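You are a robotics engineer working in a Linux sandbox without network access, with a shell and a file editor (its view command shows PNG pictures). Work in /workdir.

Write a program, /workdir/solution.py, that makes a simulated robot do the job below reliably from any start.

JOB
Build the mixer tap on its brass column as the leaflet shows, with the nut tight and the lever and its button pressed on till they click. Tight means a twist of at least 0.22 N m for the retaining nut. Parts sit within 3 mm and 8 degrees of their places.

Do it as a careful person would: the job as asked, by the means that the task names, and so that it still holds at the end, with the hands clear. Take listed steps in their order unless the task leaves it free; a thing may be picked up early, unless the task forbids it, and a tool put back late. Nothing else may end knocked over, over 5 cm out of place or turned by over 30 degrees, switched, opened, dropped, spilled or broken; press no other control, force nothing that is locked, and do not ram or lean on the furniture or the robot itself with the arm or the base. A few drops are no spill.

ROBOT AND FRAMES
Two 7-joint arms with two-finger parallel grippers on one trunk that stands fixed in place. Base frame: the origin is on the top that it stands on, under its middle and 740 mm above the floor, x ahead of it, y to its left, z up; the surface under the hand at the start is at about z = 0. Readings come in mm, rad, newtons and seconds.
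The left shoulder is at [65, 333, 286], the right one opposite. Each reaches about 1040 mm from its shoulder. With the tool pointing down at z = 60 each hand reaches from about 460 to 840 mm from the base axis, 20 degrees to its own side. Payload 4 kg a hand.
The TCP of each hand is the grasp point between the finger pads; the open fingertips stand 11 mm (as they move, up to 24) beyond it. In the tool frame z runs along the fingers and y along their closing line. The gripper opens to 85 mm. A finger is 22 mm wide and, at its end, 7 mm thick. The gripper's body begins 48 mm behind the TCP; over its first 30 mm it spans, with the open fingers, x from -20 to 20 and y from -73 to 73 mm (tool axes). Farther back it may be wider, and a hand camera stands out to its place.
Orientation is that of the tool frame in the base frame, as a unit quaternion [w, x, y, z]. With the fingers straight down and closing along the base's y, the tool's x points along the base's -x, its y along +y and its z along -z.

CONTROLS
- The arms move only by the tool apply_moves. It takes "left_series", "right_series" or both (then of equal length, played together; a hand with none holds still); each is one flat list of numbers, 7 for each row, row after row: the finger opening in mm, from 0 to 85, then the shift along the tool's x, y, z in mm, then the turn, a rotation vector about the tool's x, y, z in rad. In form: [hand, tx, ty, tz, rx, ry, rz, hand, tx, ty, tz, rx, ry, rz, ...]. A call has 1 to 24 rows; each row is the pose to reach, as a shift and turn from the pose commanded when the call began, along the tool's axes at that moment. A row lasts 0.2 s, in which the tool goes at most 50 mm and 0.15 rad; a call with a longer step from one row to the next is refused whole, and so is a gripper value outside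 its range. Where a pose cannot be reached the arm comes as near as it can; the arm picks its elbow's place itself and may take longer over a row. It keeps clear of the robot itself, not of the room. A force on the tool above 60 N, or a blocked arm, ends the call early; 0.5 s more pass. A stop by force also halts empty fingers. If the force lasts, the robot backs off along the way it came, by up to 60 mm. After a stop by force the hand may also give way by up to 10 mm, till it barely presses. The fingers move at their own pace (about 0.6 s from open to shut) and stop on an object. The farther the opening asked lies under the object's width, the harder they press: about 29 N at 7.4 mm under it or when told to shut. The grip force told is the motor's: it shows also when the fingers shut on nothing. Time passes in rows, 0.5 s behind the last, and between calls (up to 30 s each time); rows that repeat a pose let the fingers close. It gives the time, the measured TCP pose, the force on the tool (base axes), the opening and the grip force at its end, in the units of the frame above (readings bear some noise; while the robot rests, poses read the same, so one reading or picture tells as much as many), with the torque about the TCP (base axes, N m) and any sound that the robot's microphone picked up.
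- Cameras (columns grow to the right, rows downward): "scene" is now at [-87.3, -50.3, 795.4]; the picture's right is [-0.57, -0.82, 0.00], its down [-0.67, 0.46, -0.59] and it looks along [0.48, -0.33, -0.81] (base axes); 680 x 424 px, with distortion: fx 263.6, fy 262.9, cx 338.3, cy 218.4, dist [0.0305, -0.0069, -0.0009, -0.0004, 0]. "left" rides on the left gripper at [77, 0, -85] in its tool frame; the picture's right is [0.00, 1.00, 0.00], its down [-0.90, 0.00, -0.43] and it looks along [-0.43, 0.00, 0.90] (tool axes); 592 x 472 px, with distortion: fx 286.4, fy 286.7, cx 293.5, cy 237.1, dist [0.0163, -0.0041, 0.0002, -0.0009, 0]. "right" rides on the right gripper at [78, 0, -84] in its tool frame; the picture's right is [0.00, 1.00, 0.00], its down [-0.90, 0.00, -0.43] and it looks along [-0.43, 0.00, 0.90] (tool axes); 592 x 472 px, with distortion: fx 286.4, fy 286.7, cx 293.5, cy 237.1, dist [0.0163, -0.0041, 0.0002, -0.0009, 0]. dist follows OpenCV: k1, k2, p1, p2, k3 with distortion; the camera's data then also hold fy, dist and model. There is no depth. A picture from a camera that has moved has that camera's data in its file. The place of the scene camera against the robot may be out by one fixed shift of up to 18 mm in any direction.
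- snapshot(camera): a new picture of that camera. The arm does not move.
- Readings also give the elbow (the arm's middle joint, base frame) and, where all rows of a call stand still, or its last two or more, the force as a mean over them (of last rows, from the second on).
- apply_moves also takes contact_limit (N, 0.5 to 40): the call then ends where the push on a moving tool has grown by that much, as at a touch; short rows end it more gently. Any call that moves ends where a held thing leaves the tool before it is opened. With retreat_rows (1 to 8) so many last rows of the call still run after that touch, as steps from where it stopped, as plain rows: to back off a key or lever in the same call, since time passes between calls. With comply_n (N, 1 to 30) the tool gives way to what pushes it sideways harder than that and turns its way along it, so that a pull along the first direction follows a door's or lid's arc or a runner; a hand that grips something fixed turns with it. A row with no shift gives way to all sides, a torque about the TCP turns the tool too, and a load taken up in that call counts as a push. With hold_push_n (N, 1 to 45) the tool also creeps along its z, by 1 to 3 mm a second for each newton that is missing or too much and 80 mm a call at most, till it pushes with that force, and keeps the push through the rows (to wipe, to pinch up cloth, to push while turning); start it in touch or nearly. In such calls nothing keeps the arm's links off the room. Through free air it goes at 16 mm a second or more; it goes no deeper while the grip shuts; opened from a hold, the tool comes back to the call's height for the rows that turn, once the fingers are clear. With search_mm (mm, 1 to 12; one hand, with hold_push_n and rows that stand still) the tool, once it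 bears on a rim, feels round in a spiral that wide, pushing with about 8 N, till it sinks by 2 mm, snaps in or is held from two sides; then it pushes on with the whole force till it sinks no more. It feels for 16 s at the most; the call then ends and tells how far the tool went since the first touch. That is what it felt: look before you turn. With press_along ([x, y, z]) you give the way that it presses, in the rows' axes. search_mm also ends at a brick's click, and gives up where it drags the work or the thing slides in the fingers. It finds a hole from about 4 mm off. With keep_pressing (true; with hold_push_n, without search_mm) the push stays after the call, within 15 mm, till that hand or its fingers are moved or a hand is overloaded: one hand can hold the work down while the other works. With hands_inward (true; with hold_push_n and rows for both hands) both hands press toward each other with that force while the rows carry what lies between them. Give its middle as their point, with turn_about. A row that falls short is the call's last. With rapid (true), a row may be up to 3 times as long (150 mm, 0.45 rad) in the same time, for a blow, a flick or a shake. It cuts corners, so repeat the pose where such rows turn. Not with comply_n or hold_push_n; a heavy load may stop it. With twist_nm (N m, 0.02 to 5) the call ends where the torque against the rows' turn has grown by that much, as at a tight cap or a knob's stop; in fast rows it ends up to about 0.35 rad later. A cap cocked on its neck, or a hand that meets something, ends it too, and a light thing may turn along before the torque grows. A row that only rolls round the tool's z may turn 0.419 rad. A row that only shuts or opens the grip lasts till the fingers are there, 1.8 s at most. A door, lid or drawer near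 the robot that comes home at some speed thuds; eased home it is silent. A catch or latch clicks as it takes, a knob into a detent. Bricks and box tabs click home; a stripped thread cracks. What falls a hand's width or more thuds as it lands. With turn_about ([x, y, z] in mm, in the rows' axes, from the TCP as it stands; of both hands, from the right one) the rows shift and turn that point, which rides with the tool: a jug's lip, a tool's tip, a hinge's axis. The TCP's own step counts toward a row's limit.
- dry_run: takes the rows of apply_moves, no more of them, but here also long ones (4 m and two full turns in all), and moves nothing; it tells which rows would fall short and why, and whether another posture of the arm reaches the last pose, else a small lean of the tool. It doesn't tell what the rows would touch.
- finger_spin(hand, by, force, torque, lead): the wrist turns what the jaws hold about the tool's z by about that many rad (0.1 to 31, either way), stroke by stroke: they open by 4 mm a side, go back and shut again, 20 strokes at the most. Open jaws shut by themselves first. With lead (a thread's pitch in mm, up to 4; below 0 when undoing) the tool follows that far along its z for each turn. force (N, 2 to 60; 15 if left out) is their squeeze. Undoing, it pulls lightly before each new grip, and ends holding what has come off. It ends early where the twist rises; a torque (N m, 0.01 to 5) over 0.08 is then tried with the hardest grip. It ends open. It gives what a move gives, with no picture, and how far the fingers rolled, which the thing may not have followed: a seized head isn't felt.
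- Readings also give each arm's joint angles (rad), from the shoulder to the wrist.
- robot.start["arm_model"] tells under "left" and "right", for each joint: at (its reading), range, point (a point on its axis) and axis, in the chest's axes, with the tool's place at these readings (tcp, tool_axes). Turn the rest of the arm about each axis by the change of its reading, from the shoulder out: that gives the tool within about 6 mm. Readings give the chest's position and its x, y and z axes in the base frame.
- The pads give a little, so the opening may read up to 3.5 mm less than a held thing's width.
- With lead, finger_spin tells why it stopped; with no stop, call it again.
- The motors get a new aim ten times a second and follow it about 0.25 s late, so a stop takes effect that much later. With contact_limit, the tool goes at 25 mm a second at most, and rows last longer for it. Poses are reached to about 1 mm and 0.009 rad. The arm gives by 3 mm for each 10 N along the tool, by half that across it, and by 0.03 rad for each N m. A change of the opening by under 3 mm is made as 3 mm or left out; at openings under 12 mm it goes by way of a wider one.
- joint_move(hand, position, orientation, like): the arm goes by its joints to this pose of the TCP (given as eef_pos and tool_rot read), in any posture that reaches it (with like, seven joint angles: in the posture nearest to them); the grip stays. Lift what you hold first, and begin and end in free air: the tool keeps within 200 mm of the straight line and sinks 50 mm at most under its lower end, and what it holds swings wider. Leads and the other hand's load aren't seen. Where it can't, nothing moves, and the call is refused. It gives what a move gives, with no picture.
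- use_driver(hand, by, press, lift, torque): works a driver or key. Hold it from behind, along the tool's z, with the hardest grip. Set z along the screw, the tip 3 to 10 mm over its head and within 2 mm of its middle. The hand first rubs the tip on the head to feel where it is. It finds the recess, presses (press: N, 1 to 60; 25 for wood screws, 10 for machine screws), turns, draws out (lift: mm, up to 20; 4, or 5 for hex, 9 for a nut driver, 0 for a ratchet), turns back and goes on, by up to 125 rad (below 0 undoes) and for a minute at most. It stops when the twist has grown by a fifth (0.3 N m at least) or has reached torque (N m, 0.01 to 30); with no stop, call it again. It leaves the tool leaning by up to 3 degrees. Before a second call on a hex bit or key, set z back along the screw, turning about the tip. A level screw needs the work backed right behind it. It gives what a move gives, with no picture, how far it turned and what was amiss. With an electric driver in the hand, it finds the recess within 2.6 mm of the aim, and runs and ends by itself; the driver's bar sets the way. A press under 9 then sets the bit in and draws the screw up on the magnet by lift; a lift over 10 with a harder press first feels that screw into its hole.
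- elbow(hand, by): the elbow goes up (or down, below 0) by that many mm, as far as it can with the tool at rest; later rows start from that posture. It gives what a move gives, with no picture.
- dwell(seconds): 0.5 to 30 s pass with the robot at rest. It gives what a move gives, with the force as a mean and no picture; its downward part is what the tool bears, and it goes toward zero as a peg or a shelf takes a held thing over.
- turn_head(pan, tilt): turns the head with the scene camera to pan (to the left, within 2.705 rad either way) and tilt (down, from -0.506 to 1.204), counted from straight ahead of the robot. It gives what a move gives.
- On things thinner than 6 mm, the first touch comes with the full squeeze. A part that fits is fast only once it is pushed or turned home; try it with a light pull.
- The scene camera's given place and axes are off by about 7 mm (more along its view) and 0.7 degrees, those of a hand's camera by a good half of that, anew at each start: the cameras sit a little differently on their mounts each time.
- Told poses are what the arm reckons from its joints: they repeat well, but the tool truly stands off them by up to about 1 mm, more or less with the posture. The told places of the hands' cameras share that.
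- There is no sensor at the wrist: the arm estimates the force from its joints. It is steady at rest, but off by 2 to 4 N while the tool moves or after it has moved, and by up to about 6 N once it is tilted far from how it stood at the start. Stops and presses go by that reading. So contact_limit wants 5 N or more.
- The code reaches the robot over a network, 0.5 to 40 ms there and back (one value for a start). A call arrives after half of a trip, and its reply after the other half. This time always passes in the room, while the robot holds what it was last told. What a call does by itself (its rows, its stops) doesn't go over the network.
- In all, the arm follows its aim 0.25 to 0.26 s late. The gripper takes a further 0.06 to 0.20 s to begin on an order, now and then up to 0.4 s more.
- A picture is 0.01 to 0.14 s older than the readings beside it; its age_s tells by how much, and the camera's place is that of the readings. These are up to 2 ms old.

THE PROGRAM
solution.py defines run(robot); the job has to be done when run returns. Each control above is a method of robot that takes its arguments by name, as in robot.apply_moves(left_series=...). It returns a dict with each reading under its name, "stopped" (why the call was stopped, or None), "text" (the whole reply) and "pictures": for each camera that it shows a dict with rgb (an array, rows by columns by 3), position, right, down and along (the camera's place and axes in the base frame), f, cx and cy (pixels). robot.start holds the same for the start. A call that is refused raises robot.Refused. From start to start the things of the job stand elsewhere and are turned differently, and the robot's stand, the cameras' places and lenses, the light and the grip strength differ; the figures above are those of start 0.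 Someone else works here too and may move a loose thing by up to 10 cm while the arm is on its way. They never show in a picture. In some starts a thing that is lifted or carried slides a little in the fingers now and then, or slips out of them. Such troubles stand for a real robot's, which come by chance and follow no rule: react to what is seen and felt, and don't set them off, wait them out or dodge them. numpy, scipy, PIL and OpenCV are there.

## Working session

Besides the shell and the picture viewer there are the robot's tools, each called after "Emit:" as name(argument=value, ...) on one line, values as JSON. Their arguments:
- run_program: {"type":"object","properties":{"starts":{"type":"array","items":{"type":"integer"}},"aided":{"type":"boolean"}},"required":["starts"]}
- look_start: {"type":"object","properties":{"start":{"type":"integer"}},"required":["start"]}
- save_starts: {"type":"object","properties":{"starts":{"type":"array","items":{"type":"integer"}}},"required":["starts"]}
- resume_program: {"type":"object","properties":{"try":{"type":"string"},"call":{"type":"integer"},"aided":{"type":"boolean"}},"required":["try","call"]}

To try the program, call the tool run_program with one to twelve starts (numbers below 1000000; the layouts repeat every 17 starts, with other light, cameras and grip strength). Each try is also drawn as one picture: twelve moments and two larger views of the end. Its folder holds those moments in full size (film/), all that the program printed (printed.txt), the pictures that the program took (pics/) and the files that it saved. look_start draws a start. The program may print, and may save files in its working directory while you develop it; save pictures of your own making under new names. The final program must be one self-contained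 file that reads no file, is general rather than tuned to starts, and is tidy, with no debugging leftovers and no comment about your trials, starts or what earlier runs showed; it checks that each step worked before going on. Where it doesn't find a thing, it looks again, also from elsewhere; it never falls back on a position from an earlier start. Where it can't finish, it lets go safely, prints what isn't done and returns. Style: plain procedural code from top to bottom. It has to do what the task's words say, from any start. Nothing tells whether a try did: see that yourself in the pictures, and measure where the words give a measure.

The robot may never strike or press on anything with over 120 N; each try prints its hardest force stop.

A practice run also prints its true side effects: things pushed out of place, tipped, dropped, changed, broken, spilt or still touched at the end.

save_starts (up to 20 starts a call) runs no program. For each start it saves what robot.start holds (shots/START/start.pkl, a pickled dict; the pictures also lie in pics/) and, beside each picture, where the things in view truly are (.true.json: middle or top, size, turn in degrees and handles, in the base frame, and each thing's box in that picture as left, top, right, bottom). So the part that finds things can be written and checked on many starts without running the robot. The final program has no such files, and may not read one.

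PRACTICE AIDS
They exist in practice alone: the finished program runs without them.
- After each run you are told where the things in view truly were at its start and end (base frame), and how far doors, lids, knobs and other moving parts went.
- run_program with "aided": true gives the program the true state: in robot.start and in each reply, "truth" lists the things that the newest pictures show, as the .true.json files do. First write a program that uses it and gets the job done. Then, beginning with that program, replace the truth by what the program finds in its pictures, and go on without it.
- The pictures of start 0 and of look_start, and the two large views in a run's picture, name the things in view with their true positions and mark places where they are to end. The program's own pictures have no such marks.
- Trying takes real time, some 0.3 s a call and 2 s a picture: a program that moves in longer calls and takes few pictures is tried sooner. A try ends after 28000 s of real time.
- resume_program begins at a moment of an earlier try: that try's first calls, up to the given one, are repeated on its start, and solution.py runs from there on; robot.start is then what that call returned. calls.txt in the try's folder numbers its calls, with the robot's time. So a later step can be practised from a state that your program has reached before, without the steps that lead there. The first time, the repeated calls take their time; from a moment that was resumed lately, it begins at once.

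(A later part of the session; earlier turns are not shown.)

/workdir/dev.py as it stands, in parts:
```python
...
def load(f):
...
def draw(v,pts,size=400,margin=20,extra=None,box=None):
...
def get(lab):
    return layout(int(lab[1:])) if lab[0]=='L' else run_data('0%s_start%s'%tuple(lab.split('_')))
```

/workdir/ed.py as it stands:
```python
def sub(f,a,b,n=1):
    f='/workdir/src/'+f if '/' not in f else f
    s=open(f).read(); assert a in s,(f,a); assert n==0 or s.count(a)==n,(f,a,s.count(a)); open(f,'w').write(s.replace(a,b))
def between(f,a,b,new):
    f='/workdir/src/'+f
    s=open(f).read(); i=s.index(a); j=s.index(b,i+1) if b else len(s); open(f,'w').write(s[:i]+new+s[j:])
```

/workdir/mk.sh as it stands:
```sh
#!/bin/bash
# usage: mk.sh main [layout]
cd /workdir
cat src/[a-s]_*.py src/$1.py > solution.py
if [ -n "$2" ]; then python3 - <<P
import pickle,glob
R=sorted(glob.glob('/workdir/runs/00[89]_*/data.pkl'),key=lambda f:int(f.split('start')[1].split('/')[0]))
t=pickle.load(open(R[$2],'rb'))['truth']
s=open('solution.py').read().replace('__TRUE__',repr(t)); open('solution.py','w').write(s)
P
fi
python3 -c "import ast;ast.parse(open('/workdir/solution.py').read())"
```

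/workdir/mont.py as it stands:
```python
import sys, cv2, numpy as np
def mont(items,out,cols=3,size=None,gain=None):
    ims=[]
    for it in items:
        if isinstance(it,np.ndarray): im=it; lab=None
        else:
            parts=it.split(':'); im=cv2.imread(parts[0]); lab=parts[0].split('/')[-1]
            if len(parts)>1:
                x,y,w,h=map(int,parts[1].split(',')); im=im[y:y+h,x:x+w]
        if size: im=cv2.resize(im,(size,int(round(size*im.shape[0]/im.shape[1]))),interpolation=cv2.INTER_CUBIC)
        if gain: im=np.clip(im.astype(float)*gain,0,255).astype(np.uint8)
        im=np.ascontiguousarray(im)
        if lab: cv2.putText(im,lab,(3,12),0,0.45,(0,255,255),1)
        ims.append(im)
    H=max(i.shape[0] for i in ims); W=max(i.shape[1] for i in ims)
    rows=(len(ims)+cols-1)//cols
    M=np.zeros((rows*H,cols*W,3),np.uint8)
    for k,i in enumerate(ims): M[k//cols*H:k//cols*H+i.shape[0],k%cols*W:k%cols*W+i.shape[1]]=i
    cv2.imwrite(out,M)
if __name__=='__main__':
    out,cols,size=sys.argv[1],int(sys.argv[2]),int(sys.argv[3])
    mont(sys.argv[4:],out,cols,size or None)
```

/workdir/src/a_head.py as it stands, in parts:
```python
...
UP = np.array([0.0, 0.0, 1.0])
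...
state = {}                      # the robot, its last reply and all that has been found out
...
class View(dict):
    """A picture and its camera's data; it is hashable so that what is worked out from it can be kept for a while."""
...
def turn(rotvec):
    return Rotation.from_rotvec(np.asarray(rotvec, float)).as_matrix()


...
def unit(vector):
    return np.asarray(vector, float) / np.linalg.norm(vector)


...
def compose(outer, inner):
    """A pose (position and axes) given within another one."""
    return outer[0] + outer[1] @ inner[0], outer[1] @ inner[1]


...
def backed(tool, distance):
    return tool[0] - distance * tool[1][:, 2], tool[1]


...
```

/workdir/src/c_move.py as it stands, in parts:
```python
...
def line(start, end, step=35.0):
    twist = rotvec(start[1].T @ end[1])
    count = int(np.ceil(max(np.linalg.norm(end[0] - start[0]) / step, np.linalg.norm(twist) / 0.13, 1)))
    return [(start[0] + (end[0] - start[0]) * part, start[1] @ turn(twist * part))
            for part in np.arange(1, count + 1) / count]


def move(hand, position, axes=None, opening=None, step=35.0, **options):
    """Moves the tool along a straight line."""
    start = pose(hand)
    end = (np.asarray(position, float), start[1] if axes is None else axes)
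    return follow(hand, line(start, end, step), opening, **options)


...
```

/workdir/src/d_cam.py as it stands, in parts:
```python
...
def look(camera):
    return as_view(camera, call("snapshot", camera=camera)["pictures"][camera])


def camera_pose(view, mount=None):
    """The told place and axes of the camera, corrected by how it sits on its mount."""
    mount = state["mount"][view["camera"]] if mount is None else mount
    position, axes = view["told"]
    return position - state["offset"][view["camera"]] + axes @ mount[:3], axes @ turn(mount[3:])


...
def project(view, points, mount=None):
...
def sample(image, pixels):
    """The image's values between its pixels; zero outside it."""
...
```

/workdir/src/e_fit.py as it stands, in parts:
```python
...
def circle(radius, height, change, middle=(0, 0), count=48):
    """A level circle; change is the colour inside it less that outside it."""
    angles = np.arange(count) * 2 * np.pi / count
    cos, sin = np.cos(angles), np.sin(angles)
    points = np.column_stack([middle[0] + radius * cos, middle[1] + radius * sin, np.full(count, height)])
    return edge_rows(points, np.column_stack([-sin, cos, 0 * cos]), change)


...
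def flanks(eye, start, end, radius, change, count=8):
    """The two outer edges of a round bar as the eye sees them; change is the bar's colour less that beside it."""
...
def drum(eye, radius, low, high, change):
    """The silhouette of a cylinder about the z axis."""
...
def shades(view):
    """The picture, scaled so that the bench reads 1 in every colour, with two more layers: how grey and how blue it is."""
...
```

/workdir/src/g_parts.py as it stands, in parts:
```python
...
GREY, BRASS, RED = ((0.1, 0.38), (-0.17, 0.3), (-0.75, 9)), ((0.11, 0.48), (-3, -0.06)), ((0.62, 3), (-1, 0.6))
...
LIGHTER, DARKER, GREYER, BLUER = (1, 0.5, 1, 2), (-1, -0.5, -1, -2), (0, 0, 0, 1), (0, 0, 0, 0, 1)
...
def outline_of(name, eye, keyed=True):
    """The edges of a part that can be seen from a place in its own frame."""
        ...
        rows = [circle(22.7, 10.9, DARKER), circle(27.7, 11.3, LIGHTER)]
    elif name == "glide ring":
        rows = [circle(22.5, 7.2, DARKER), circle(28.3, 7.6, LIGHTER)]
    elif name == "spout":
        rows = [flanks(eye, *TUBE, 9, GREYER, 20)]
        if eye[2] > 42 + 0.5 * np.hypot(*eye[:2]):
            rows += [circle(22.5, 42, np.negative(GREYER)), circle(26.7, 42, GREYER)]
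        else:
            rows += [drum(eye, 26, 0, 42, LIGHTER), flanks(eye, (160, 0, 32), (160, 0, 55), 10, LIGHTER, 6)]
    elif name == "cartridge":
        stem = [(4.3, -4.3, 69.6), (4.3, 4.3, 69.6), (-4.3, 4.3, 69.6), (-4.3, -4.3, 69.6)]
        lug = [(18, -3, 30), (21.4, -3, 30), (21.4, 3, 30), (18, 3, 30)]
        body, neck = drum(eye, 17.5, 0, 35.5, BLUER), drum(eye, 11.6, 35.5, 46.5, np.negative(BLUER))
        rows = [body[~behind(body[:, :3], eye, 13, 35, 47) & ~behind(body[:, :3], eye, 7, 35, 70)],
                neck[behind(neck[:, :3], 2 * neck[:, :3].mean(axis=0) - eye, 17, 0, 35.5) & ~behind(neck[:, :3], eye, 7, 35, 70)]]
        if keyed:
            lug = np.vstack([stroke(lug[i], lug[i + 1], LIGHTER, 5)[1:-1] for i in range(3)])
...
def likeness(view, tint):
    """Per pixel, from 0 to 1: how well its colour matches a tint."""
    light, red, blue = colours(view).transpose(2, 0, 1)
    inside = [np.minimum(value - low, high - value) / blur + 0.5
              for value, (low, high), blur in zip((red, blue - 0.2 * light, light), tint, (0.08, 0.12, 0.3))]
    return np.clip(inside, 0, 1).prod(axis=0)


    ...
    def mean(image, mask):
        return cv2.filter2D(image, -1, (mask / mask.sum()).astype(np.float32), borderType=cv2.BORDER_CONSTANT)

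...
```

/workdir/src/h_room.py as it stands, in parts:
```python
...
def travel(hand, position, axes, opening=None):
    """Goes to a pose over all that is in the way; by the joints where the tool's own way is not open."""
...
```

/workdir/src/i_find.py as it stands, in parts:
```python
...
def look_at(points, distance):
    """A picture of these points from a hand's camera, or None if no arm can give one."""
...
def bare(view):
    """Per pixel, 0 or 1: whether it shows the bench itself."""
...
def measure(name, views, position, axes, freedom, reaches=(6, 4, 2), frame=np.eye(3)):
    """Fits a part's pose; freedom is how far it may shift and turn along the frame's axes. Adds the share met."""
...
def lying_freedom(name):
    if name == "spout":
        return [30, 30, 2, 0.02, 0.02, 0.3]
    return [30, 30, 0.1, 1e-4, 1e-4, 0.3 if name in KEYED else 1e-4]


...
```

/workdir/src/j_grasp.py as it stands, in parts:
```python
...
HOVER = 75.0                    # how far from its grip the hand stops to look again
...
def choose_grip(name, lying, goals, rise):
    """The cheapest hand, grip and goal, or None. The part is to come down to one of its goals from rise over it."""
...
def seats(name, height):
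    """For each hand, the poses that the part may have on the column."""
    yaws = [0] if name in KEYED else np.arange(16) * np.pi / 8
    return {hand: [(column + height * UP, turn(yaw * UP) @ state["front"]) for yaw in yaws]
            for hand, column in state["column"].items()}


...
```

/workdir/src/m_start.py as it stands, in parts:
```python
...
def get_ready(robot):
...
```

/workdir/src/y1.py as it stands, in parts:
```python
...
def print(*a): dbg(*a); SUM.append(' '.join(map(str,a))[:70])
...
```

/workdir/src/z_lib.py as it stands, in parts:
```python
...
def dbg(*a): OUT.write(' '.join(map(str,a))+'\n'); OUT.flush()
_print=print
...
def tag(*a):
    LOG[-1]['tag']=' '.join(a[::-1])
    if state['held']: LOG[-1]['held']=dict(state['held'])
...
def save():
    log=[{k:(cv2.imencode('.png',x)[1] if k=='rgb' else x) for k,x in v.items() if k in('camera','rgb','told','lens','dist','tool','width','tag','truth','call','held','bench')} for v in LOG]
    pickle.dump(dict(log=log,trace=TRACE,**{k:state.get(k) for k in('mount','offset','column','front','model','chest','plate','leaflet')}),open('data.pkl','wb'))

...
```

View /workdir/v/a.png

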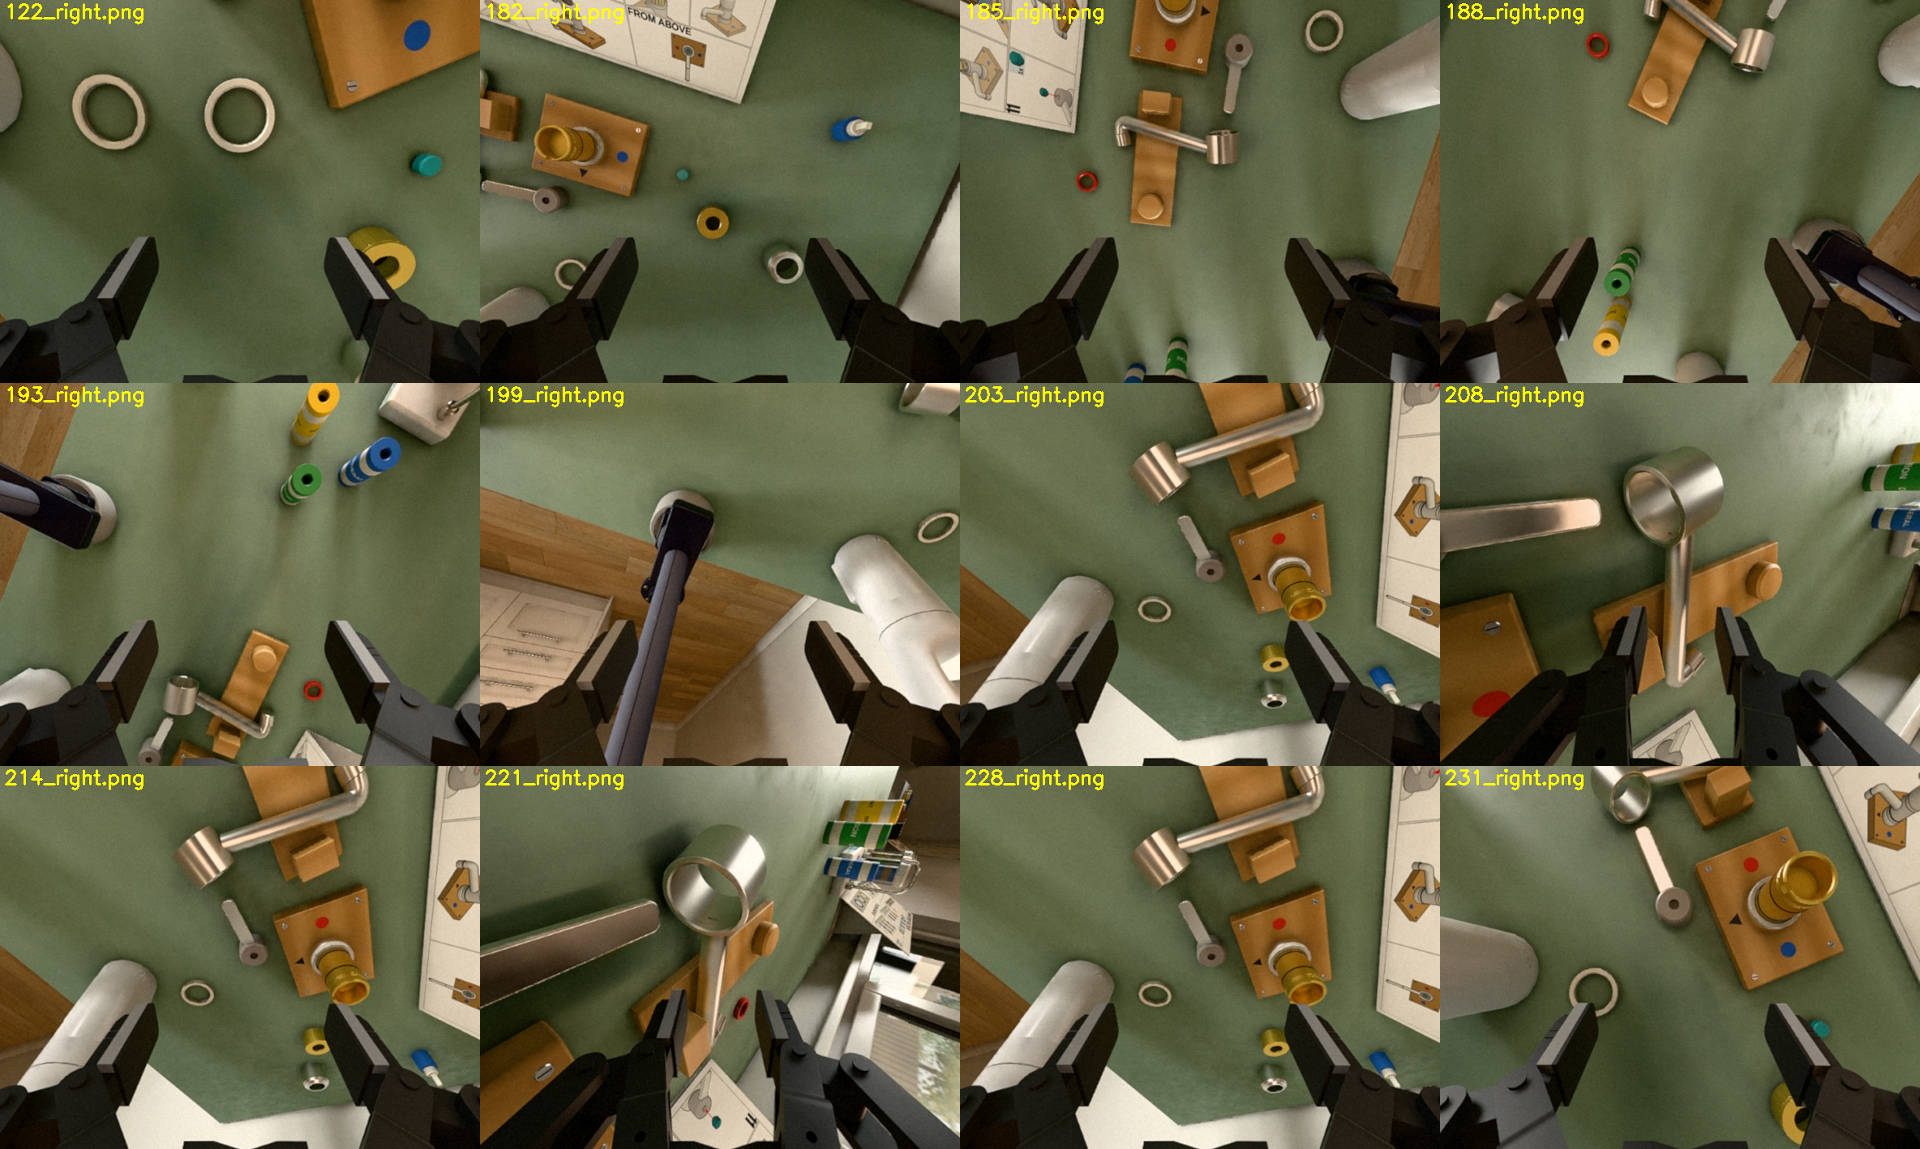

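```bash
cd /workdir && export OMP_NUM_THREADS=1 && ls runs | sed -n '/026/,/028/p'; ls -d runs/02[678]*; python - <<'E'
exec(open('dev.py').read())
d=get('25_102')
for v in d['log']:
    ts=[t for t in v['truth'] or [] if t['name']=='swivel spout']
    if ts: print(ts[0]); break
print([(i,v['tag']) for i,v in enumerate(d['log'])])
E
sed -n '/== spout/,/== glide/p' runs/025_start102/log.txt; ls shots | tr '\n' ' '
```

```text
{'name': 'swivel spout', 'centre': [353.0, -198.0, 25.0], 'size': [53.0, 199.0, 79.0], 'yaw': 74.0, 'tilt': 77, 'foot_top_z': [-23.0, 73.0]}
[(0, ''), (1, ''), (2, ''), (3, 'cal'), (4, 'cal'), (5, 'cal'), (6, 'cal'), (7, 'cal'), (8, 'cal'), (9, ''), (10, ''), (11, ''), (12, ''), (13, ''), (14, ''), (15, ''), (16, ''), (17, ''), (18, 'foot ring inspect'), (19, 'foot ring hover'), (20, 'foot ring inspect'), (21, 'foot ring hover'), (22, 'foot ring inspect'), (23, 'foot ring hover'), (24, 'foot ring shut'), (25, 'foot ring lifted'), (26, 'foot ring held'), (27, 'foot ring over'), (28, 'foot ring down'), (29, 'foot ring left'), (30, 'glide ring inspect'), (31, 'glide ring hover'), (32, 'glide ring shut'), (33, 'glide ring lifted'), (34, 'glide ring held'), (35, 'glide ring over'), (36, 'glide ring down'), (37, 'glide ring left'), (38, 'spout inspect'), (39, 'spout hover'), (40, 'spout inspect'), (41, 'spout hover'), (42, 'spout shut'), (43, 'spout lifted'), (44, 'spout held'), (45, 'spout over'), (46, 'spout down'), (47, 'spout held'), (48, 'spout over'), (49, 'spout down')]
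== spout call 143 t 209.8 q3 0.815
 inspect spout [ 274. -179.   24.] ['0.20 [ 275. -171.]']
 plan right True 22.1 tilt 0.78 [57.  6. 41.]
 hover [ 0.1 -1.2 -1. ] 0.29
Trying again, since the spout is no longer where it was.
 inspect spout [ 275. -171.   23.] ['0.17 [ 274. -174.]']
 plan right True 20.9 tilt 0.77 [57.  6. 41.]
 hover [-0.7  1.5 -2.5] 0.3
  T lying [-27.1  10.4 -66.3] tilt 79 77 yaw 30
 shut 20.7
  T hold [-21.3  12.3 -63.5] tilt 80 72 yaw 22
  T hold [ -5.8  10.5 -13.2] tilt 0 10 yaw 7
  SLID 174 apply_moves [ 1.5  0.9 -0.5] tilt 10 z [90.0, 195.0] w 20.7
 lowered True 59.2
  FIXED by truth [1.5 1.1 0.2]
  T hold [ -5.3   9.9 -15.5] tilt 0 11 yaw 7
 lowered True 56.8
FAILED the spout does not go on
calls 187 pics 50 q3 0.946 t 294.6 real 1182
0 1 10 11 12 13 14 15 16 17 18 2 20 200 201 202 203 204 205 206 207 208 209 210 211 212 213 214 215 216 217 218 219 220 221 222 223 224 225 226 227 228 229 230 231 232 233 234 235 236 237 238 239 240 241 242 243 244 245 246 247 248 249 250 251 252 253 254 255 256 257 258 259 3 34 4 5 6 7 8 9 ls: cannot access 'runs/02[678]*': No such file or directory
```

```bash
cd /workdir && python - <<'E'
open('src/y2.py','w').write(open('src/z_lib.py').read()+'''
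def run(robot):
    np.set_printoptions(precision=2,suppress=True)
    try:
        get_ready(robot); state['poor eyes']=[]; state['bad grips']=[]
        A=turn(np.radians(-16)*UP)@turn([1.36,0,0]); p=np.array([353,-198,25.])-A@[73,0,39.5]
        L=p+np.array([[-26,0,0],[-26,0,42],[26,0,0],[26,0,42],[60,0,33],[100,0,48],[140,0,63],[170,0,70],[165,0,30]])@A.T
        for dist in (310,310,310,260,260):
            v=look_at(L,dist); tag('inspect','spout'); state['poor eyes'].append(camera_pose(v)[0]); state['views'].append(v)
        for k in range(3):
            hand,grip,goal=choose_grip('spout',(p,A),seats('spout',40),72)
            dbg(hand,state['dbg_cost'],grip[0]); tool=compose((p,A),grip)
            travel(hand,*backed(tool,HOVER),37); look(hand); tag('hover','spout'); state['bad grips'].append((hand,tool)); move(hand,*backed(tool,120))
    except Exception:
        import traceback; _print('CRASH',traceback.format_exc()[-900:])
    finally: save()
''')
E
export OMP_NUM_THREADS=1; ./mk.sh y2; python - <<'E'
exec(open('dev.py').read())
d=get('25_102')
A=turn(np.radians(-16)*UP)@turn([1.36,0,0]); p=np.array([353,-198,25.])-A@[73,0,39.5]
ims=[]
for i in (38,39,40,41):
    v=d['log'][i]; eye=A.T@(camera_pose(v)[0]-p); ims.append(draw(v,p+outline_of('spout',eye)[:,:3]@A.T,480,30))
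mont(ims,'v/a.png',4)
E
```

```text
(no output)
```

View /workdir/v/a.png

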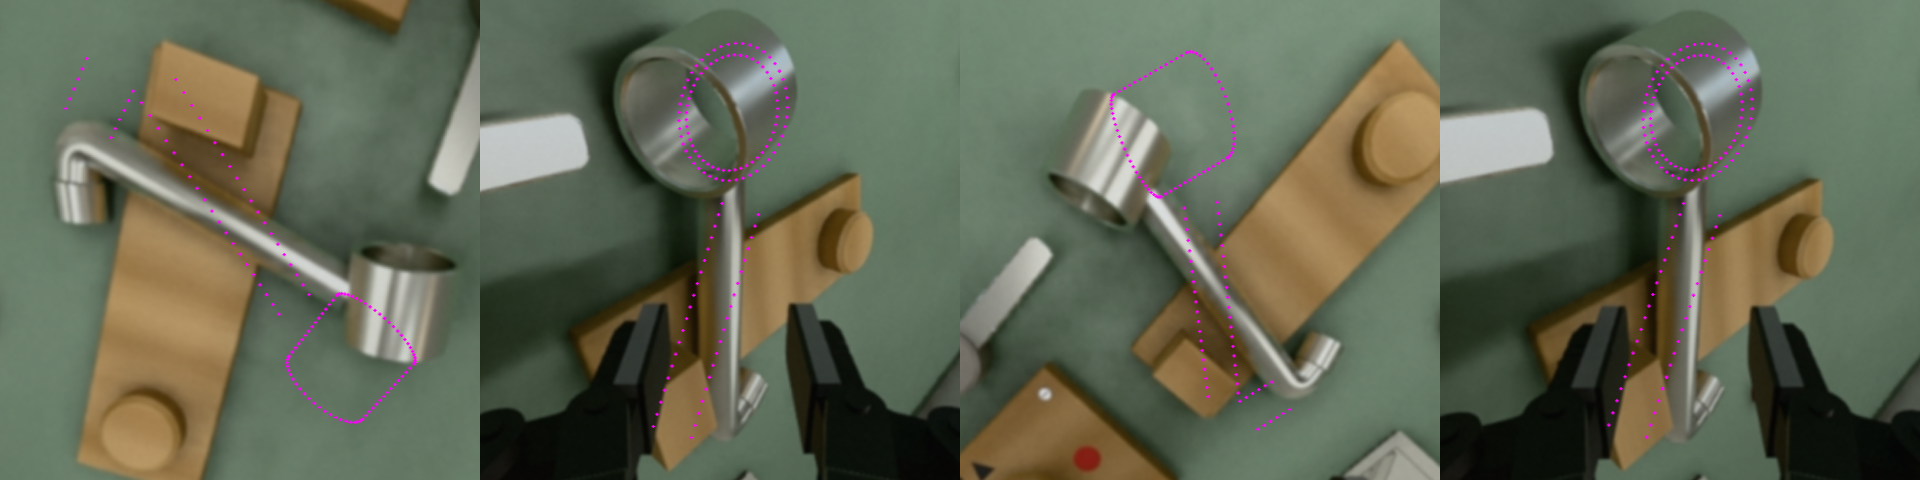

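```bash
cd /workdir && export OMP_NUM_THREADS=1; python - <<'E'
exec(open('dev.py').read())
d=get('25_102')
V=[d['log'][i] for i in (38,39,40,41)]
best=[]
for yaw in (0,5,10,15):
  for pitch in (-0.15,0,0.15):
    A=turn(np.radians(yaw)*UP)@turn([0,pitch,0])@turn([1.36,0,0]); p=np.array([353,-198,25.])-A@[73,0,39.5]
    best.append(measure('spout',V,p,A,[10,10,10,.2,.2,.2],(12,8,5,3,2)))
p,A,met=max(best,key=lambda b:b[2]); print([round(b[2],2) for b in best]); print(p,A,p+A@[73,0,39.5],np.degrees(np.arccos(A[2,2])))
pickle.dump((p,A),open('v/side.pkl','wb'))
ims=[]
for v in V:
    eye=A.T@(camera_pose(v)[0]-p); ims.append(draw(v,p+outline_of('spout',eye)[:,:3]@A.T,480,30))
for v in V:
    w=View(v); px=project(v,p+outline_of('spout',A.T@(camera_pose(v)[0]-p))[:,:3]@A.T); c=(px.max(0)+px.min(0))/2; r=(px.max(0)-px.min(0)).max()/2+30; k=480/(2*r); M=np.array([[k,0,240-k*c[0]],[0,k,240-k*c[1]]])
    g=cv2.warpAffine(np.dstack([likeness(v,GREY),likeness(v,GREY),1-bare(v)]).astype(np.float32),M,(480,480)); ims.append((g*255).astype(np.uint8))
mont(ims,'v/a.png',4)
E
```

```text
[0.23, 0.2, 0.13, 0.23, 0.25, 0.17, 0.2, 0.27, 0.27, 0.17, 0.18, 0.27]
[ 272.42 -178.79   35.97] [[ 0.96  0.12  0.26]
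 [ 0.23  0.23 -0.95]
 [-0.17  0.97  0.19]] [ 352.67 -199.35   30.87] 78.99161271198817
```

View /workdir/v/a.png

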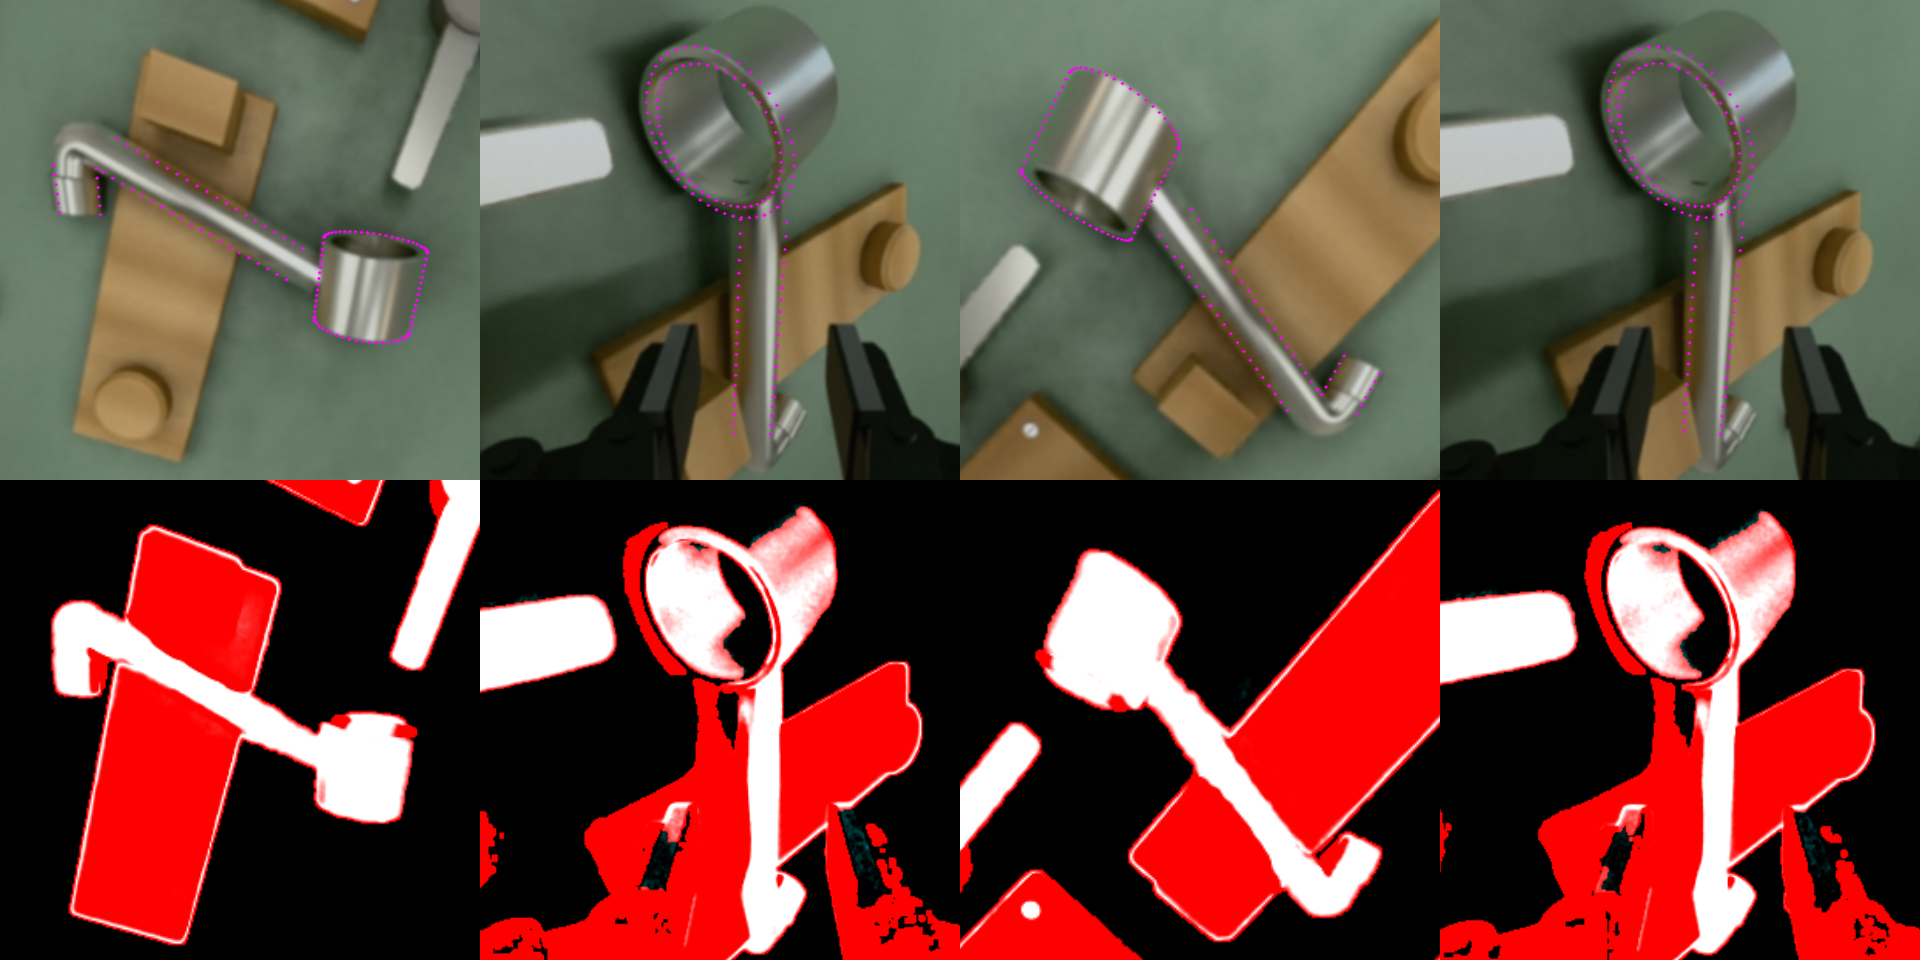

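```bash
cd /workdir && export OMP_NUM_THREADS=1; python - <<'E'
from ed import *
sub('src/g_parts.py','rows += [drum(eye, 26, 0, 42, LIGHTER), flanks(eye, (160, 0, 32), (160, 0, 55), 10, LIGHTER, 6)]','rows += [drum(eye, 26, 0, 42, GREYER), flanks(eye, (160, 0, 32), (160, 0, 55), 10, GREYER, 6)]')
exec(open('dev.py').read())
d=get('25_102')
V=[d['log'][i] for i in (38,39,40,41)]
best=[]
z=np.array([0,-np.sqrt(1-0.225**2),0.225]); x=np.array([1,0,0.]); x=unit(x+np.cross(z,x)*(-0.133/np.cross(z,x)[2])); A0=np.column_stack([x,np.cross(z,x),z]); print(A0)
for yaw in (8,11,14,17):
    A=turn(np.radians(yaw)*UP)@A0; p=np.array([353,-198,25.])-A@[73,0,39.5]
    best.append(measure('spout',V,p,A,[10,10,.1,.002,.002,.2],(12,8,5,3,2)))
p,A,met=max(best,key=lambda b:b[2]); print([round(b[2],2) for b in best]); print(p,A,p+A@[73,0,39.5],np.degrees(np.arccos(A[2,2])))
pickle.dump((p,A),open('v/side.pkl','wb'))
ims=[]
for v in V:
    eye=A.T@(camera_pose(v)[0]-p); ims.append(draw(v,p+outline_of('spout',eye)[:,:3]@A.T,480,30)); print(measure('spout',[v],p,A,lying_freedom('spout'))[2])
mont(ims,'v/a.png',4)
sub('src/y2.py',"A=turn(np.radians(-16)*UP)@turn([1.36,0,0]); p=np.array([353,-198,25.])-A@[73,0,39.5]","p,A=pickle.load(open('/workdir/v/side.pkl','rb'))")
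E
./mk.sh y2
```

```text
[[ 0.99  0.14  0.  ]
 [-0.03  0.22 -0.97]
 [-0.13  0.97  0.23]]
[0.2, 0.2, 0.2, 0.21]
[ 271.99 -174.61   25.76] [[ 0.96  0.07  0.25]
 [ 0.23  0.25 -0.94]
 [-0.13  0.97  0.23]] [ 352.44 -195.03   25.17] 76.98345398650478
0.34615384615384615
0.39705882352941174
0.36153846153846153
0.41911764705882354
```

View /workdir/v/a.png

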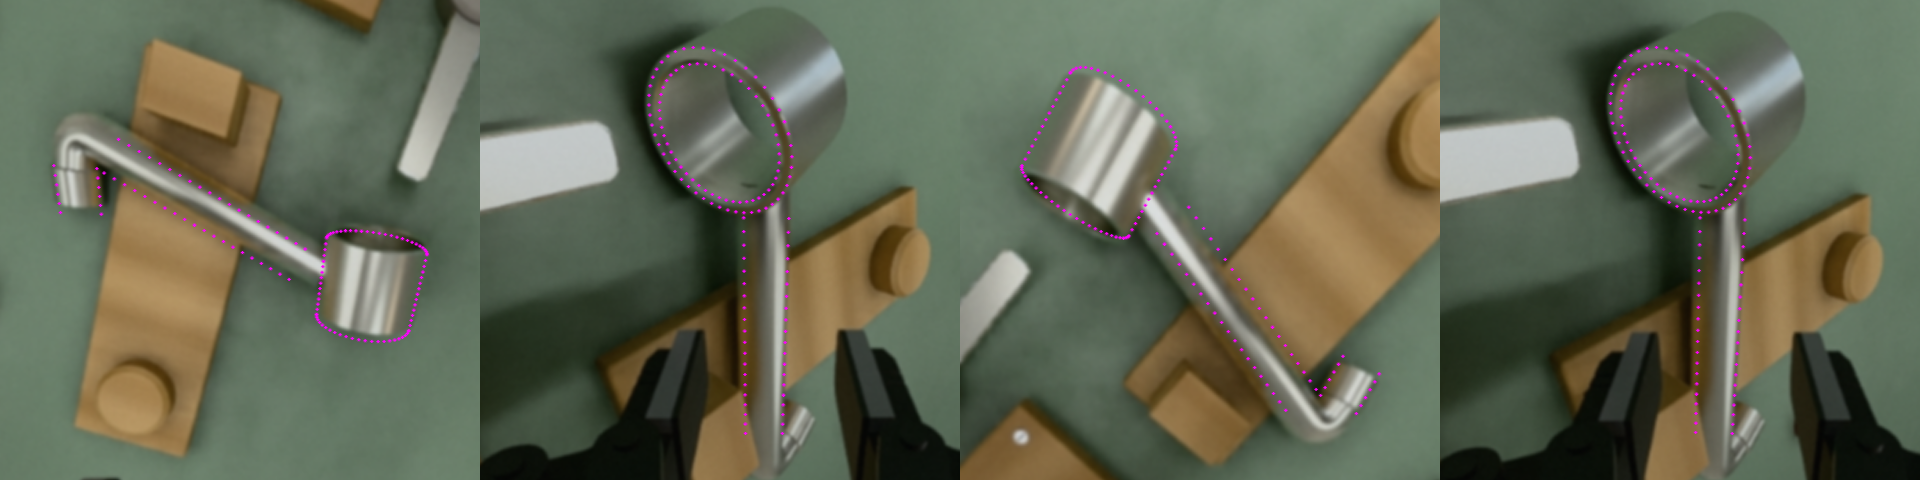

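Emit:
run_program(starts=[136,153,170,187], aided=true)

```text
start 136: the program ran to its end; ended at 141 s after 95 calls; force stops 0; side effects: none; picture: runs/033_start136/film.png
truly, at the start (base frame, mm): foot ring middle [283.0, -115.0, 6.0], turned 139.0 degrees; glide ring middle [156.0, -399.0, 4.0], turned -130.0 degrees; swivel spout middle [353.0, -198.0, 25.0], turned 74.0 degrees; glide ring middle [253.0, -441.0, 4.0], turned -71.0 degrees; mixer cartridge middle [532.0, -773.0, 35.0], turned 7.0 degrees; limiter ring middle [493.0, -99.0, 5.0], turned 160.0 degrees; cover dome middle [291.0, -747.0, 22.0], turned -31.0 degrees; retaining nut middle [324.0, -610.0, 15.0], turned 25.0 degrees; tap lever middle [282.0, -306.0, 17.0], turned -179.0 degrees; cover button middle [385.0, -538.0, 8.0], turned 96.0 degrees; spout rest middle [382.0, -153.0, 23.0], turned 4.0 degrees; leaflet middle [619.0, -385.0, 133.0], turned -90.0 degrees; filter cartridge middle [285.0, 185.0, 48.0], turned 25.0 degrees; filter cartridge middle [355.0, 255.0, 48.0], turned 50.0 degrees
truly, at the end (base frame, mm): foot ring middle [283.0, -115.0, 6.0], turned 139.0 degrees; glide ring middle [156.0, -399.0, 4.0], turned -130.0 degrees; swivel spout middle [353.0, -198.0, 25.0], turned 74.0 degrees; glide ring middle [253.0, -441.0, 4.0], turned -71.0 degrees; limiter ring middle [493.0, -99.0, 5.0], turned 160.0 degrees; cover dome middle [291.0, -747.0, 22.0], turned -31.0 degrees; tap lever middle [282.0, -306.0, 17.0], turned -179.0 degrees; cover button middle [385.0, -538.0, 8.0], turned 96.0 degrees; spout rest middle [382.0, -153.0, 23.0], turned 4.0 degrees; filter housing middle [395.0, 447.0, 93.0], turned -90.0 degrees; stained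 cartridge middle [395.0, 447.0, 82.0], turned -10.0 degrees; leaflet middle [619.0, -385.0, 133.0], turned -90.0 degrees; filter cartridge middle [355.0, 255.0, 48.0], turned 50.0 degrees; filter housing middle [395.0, 542.0, 93.0], turned -90.0 degrees; filter cartridge middle [255.0, 275.0, 48.0], turned 0.0 degrees; stained cartridge middle [395.0, 542.0, 82.0], turned -10.0 degrees

start 153: the program ran to its end; ended at 143 s after 95 calls; force stops 0; side effects: none; picture: runs/033_start153/film.png
truly, at the start (base frame, mm): foot ring middle [283.0, -115.0, 6.0], turned 139.0 degrees; glide ring middle [156.0, -399.0, 4.0], turned -130.0 degrees; swivel spout middle [353.0, -198.0, 25.0], turned 74.0 degrees; glide ring middle [253.0, -441.0, 4.0], turned -71.0 degrees; mixer cartridge middle [533.0, -773.0, 35.0], turned 7.0 degrees; limiter ring middle [493.0, -98.0, 5.0], turned 160.0 degrees; cover dome middle [291.0, -746.0, 22.0], turned -31.0 degrees; retaining nut middle [325.0, -609.0, 15.0], turned 25.0 degrees; tap lever middle [282.0, -306.0, 17.0], turned -179.0 degrees; cover button middle [386.0, -538.0, 8.0], turned 96.0 degrees; spout rest middle [382.0, -153.0, 23.0], turned 4.0 degrees; leaflet middle [619.0, -385.0, 133.0], turned -90.0 degrees; filter cartridge middle [285.0, 185.0, 48.0], turned 25.0 degrees; filter cartridge middle [355.0, 255.0, 48.0], turned 50.0 degrees
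truly, at the end (base frame, mm): foot ring middle [283.0, -115.0, 6.0], turned 139.0 degrees; glide ring middle [156.0, -399.0, 4.0], turned -130.0 degrees; swivel spout middle [353.0, -198.0, 25.0], turned 74.0 degrees; glide ring middle [253.0, -441.0, 4.0], turned -71.0 degrees; mixer cartridge middle [533.0, -773.0, 35.0], turned 7.0 degrees; limiter ring middle [493.0, -98.0, 5.0], turned 160.0 degrees; cover dome middle [291.0, -746.0, 22.0], turned -31.0 degrees; tap lever middle [282.0, -306.0, 17.0], turned -179.0 degrees; spout rest middle [382.0, -153.0, 23.0], turned 4.0 degrees; filter housing middle [395.0, 447.0, 93.0], turned -90.0 degrees; stained cartridge middle [395.0, 447.0, 82.0], turned -10.0 degrees; leaflet middle [619.0, -385.0, 133.0], turned -90.0 degrees; filter cartridge middle [355.0, 255.0, 48.0], turned 50.0 degrees; filter housing middle [395.0, 542.0, 93.0], turned -90.0 degrees; filter cartridge middle [255.0, 275.0, 48.0], turned 0.0 degrees; stained cartridge middle [395.0, 542.0, 82.0], turned -10.0 degrees

start 170: the program ran to its end; ended at 144 s after 96 calls; force stops 0; side effects: none; picture: runs/033_start170/film.png
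truly, at the start (base frame, mm): foot ring middle [283.0, -115.0, 6.0], turned 139.0 degrees; glide ring middle [156.0, -399.0, 4.0], turned -130.0 degrees; swivel spout middle [353.0, -198.0, 25.0], turned 74.0 degrees; glide ring middle [253.0, -441.0, 4.0], turned -71.0 degrees; mixer cartridge middle [532.0, -773.0, 35.0], turned 7.0 degrees; limiter ring middle [493.0, -99.0, 5.0], turned 160.0 degrees; cover dome middle [291.0, -747.0, 22.0], turned -31.0 degrees; retaining nut middle [324.0, -610.0, 15.0], turned 25.0 degrees; tap lever middle [282.0, -306.0, 17.0], turned -179.0 degrees; cover button middle [385.0, -538.0, 8.0], turned 96.0 degrees; spout rest middle [382.0, -153.0, 23.0], turned 4.0 degrees; filter cartridge middle [285.0, 185.0, 48.0], turned 25.0 degrees
truly, at the end (base frame, mm): foot ring middle [283.0, -115.0, 6.0], turned 139.0 degrees; swivel spout middle [353.0, -198.0, 25.0], turned 74.0 degrees; glide ring middle [253.0, -441.0, 4.0], turned -71.0 degrees; limiter ring middle [493.0, -99.0, 5.0], turned 160.0 degrees; cover dome middle [291.0, -747.0, 22.0], turned -31.0 degrees; tap lever middle [282.0, -306.0, 17.0], turned -179.0 degrees; spout rest middle [382.0, -153.0, 23.0], turned 4.0 degrees; filter housing middle [395.0, 447.0, 93.0], turned -90.0 degrees; stained cartridge middle [395.0, 447.0, 82.0], turned -10.0 degrees; leaflet middle [619.0, -385.0, 133.0], turned -90.0 degrees; filter cartridge middle [355.0, 255.0, 48.0], turned 50.0 degrees; filter housing middle [395.0, 542.0, 93.0], turned -90.0 degrees; filter cartridge middle [255.0, 275.0, 48.0], turned 0.0 degrees; stained cartridge middle [395.0, 542.0, 82.0], turned -10.0 degrees; filter cartridge middle [285.0, 185.0, 48.0], turned 25.0 degrees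; filter base middle [395.0, 515.0, 85.0], turned -90.0 degrees

start 187: the program ran to its end; ended at 154 s after 101 calls; force stops 0; side effects: none; picture: runs/033_start187/film.png
truly, at the start (base frame, mm): foot ring middle [283.0, -115.0, 6.0], turned 139.0 degrees; glide ring middle [156.0, -399.0, 4.0], turned -130.0 degrees; swivel spout middle [353.0, -198.0, 25.0], turned 74.0 degrees; glide ring middle [253.0, -441.0, 4.0], turned -71.0 degrees; mixer cartridge middle [533.0, -773.0, 35.0], turned 7.0 degrees; limiter ring middle [493.0, -98.0, 5.0], turned 160.0 degrees; cover dome middle [291.0, -746.0, 22.0], turned -31.0 degrees; retaining nut middle [325.0, -609.0, 15.0], turned 25.0 degrees; tap lever middle [282.0, -306.0, 17.0], turned -179.0 degrees; cover button middle [386.0, -538.0, 8.0], turned 96.0 degrees; leaflet middle [619.0, -385.0, 133.0], turned -90.0 degrees; spout rest middle [382.0, -153.0, 23.0], turned 4.0 degrees; filter cartridge middle [285.0, 185.0, 48.0], turned 25.0 degrees
truly, at the end (base frame, mm): foot ring middle [283.0, -115.0, 6.0], turned 139.0 degrees; glide ring middle [156.0, -399.0, 4.0], turned -130.0 degrees; swivel spout middle [353.0, -198.0, 25.0], turned 74.0 degrees; glide ring middle [253.0, -441.0, 4.0], turned -71.0 degrees; limiter ring middle [493.0, -98.0, 5.0], turned 160.0 degrees; cover dome middle [291.0, -746.0, 22.0], turned -31.0 degrees; tap lever middle [282.0, -306.0, 17.0], turned -179.0 degrees; cover button middle [386.0, -538.0, 8.0], turned 96.0 degrees; spout rest middle [382.0, -153.0, 23.0], turned 4.0 degrees; filter housing middle [395.0, 447.0, 93.0], turned -90.0 degrees; stained cartridge middle [395.0, 447.0, 82.0], turned -10.0 degrees; leaflet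 middle [619.0, -385.0, 133.0], turned -90.0 degrees; filter cartridge middle [355.0, 255.0, 48.0], turned 50.0 degrees; filter housing middle [395.0, 542.0, 93.0], turned -90.0 degrees; filter cartridge middle [255.0, 275.0, 48.0], turned 0.0 degrees; stained cartridge middle [395.0, 542.0, 82.0], turned -10.0 degrees
```

```bash
cd /workdir && export OMP_NUM_THREADS=1; cat > t_side.py <<'E'
exec(open('dev.py').read())
p,A=pickle.load(open('v/side.pkl','rb'))
ims=[]
# orthographic picture in the spout's x-z plane, averaged over views
xs,zs=np.meshgrid(np.arange(-40,190,.25),np.arange(95,-15,-.25)); P=np.stack([xs,0*xs,zs],-1)
for s in (136,153,170,187):
    d=get(f'33_{s}'); V=[v for v in d['log'] if v['tag']=='spout inspect']
    q,B,met=measure('spout',V,p,A,[10,10,.1,.002,.002,.2],(8,5,3,2)); print(q,met,[round(measure('spout',[v],q,B,lying_freedom('spout'))[2],2) for v in d['log'] if 'spout' in v['tag']])
    im=np.mean([sample(shades(v)[:,:,2::-1].copy()*np.float32([100,120,100]),project(v,q+P@B.T)) for v in V[:1]],0); im=np.clip(im*0.8,0,255).astype(np.uint8)
    for x in range(-40,190,20): cv2.line(im,((x+40)*4,0),((x+40)*4,440),(0,255,255) if x==0 else (90,90,0),1)
    for z in range(0,95,10): cv2.line(im,(0,(95-z)*4),(920,(95-z)*4),(0,255,255) if z==0 else (90,90,0),1)
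    for r in outline_of('spout',np.array([60,300,40.]))[:,:3]: cv2.circle(im,(int((r[0]+40)*4),int((95-r[2])*4)),2,(255,0,255),-1)
    ims.append(im)
mont(ims,'v/a.png',2)
E
python t_side.py
```

```text
[ 272.47 -177.84   25.81] 0.3166144200626959 [0.45, 0.45, 0.47, 0.45, 0.44, 0.37, 0.49, 0.35]
[ 273.39 -177.74   25.82] 0.3667711598746082 [0.53, 0.5, 0.52, 0.38, 0.48, 0.23, 0.44, 0.32]
[ 272.74 -177.42   25.8 ] 0.27527216174183516 [0.48, 0.46, 0.43, 0.33, 0.38, 0.24, 0.4, 0.28]
[ 273.52 -177.78   25.78] 0.34890965732087226 [0.41, 0.43, 0.39, 0.38, 0.36, 0.3, 0.39, 0.33]
```

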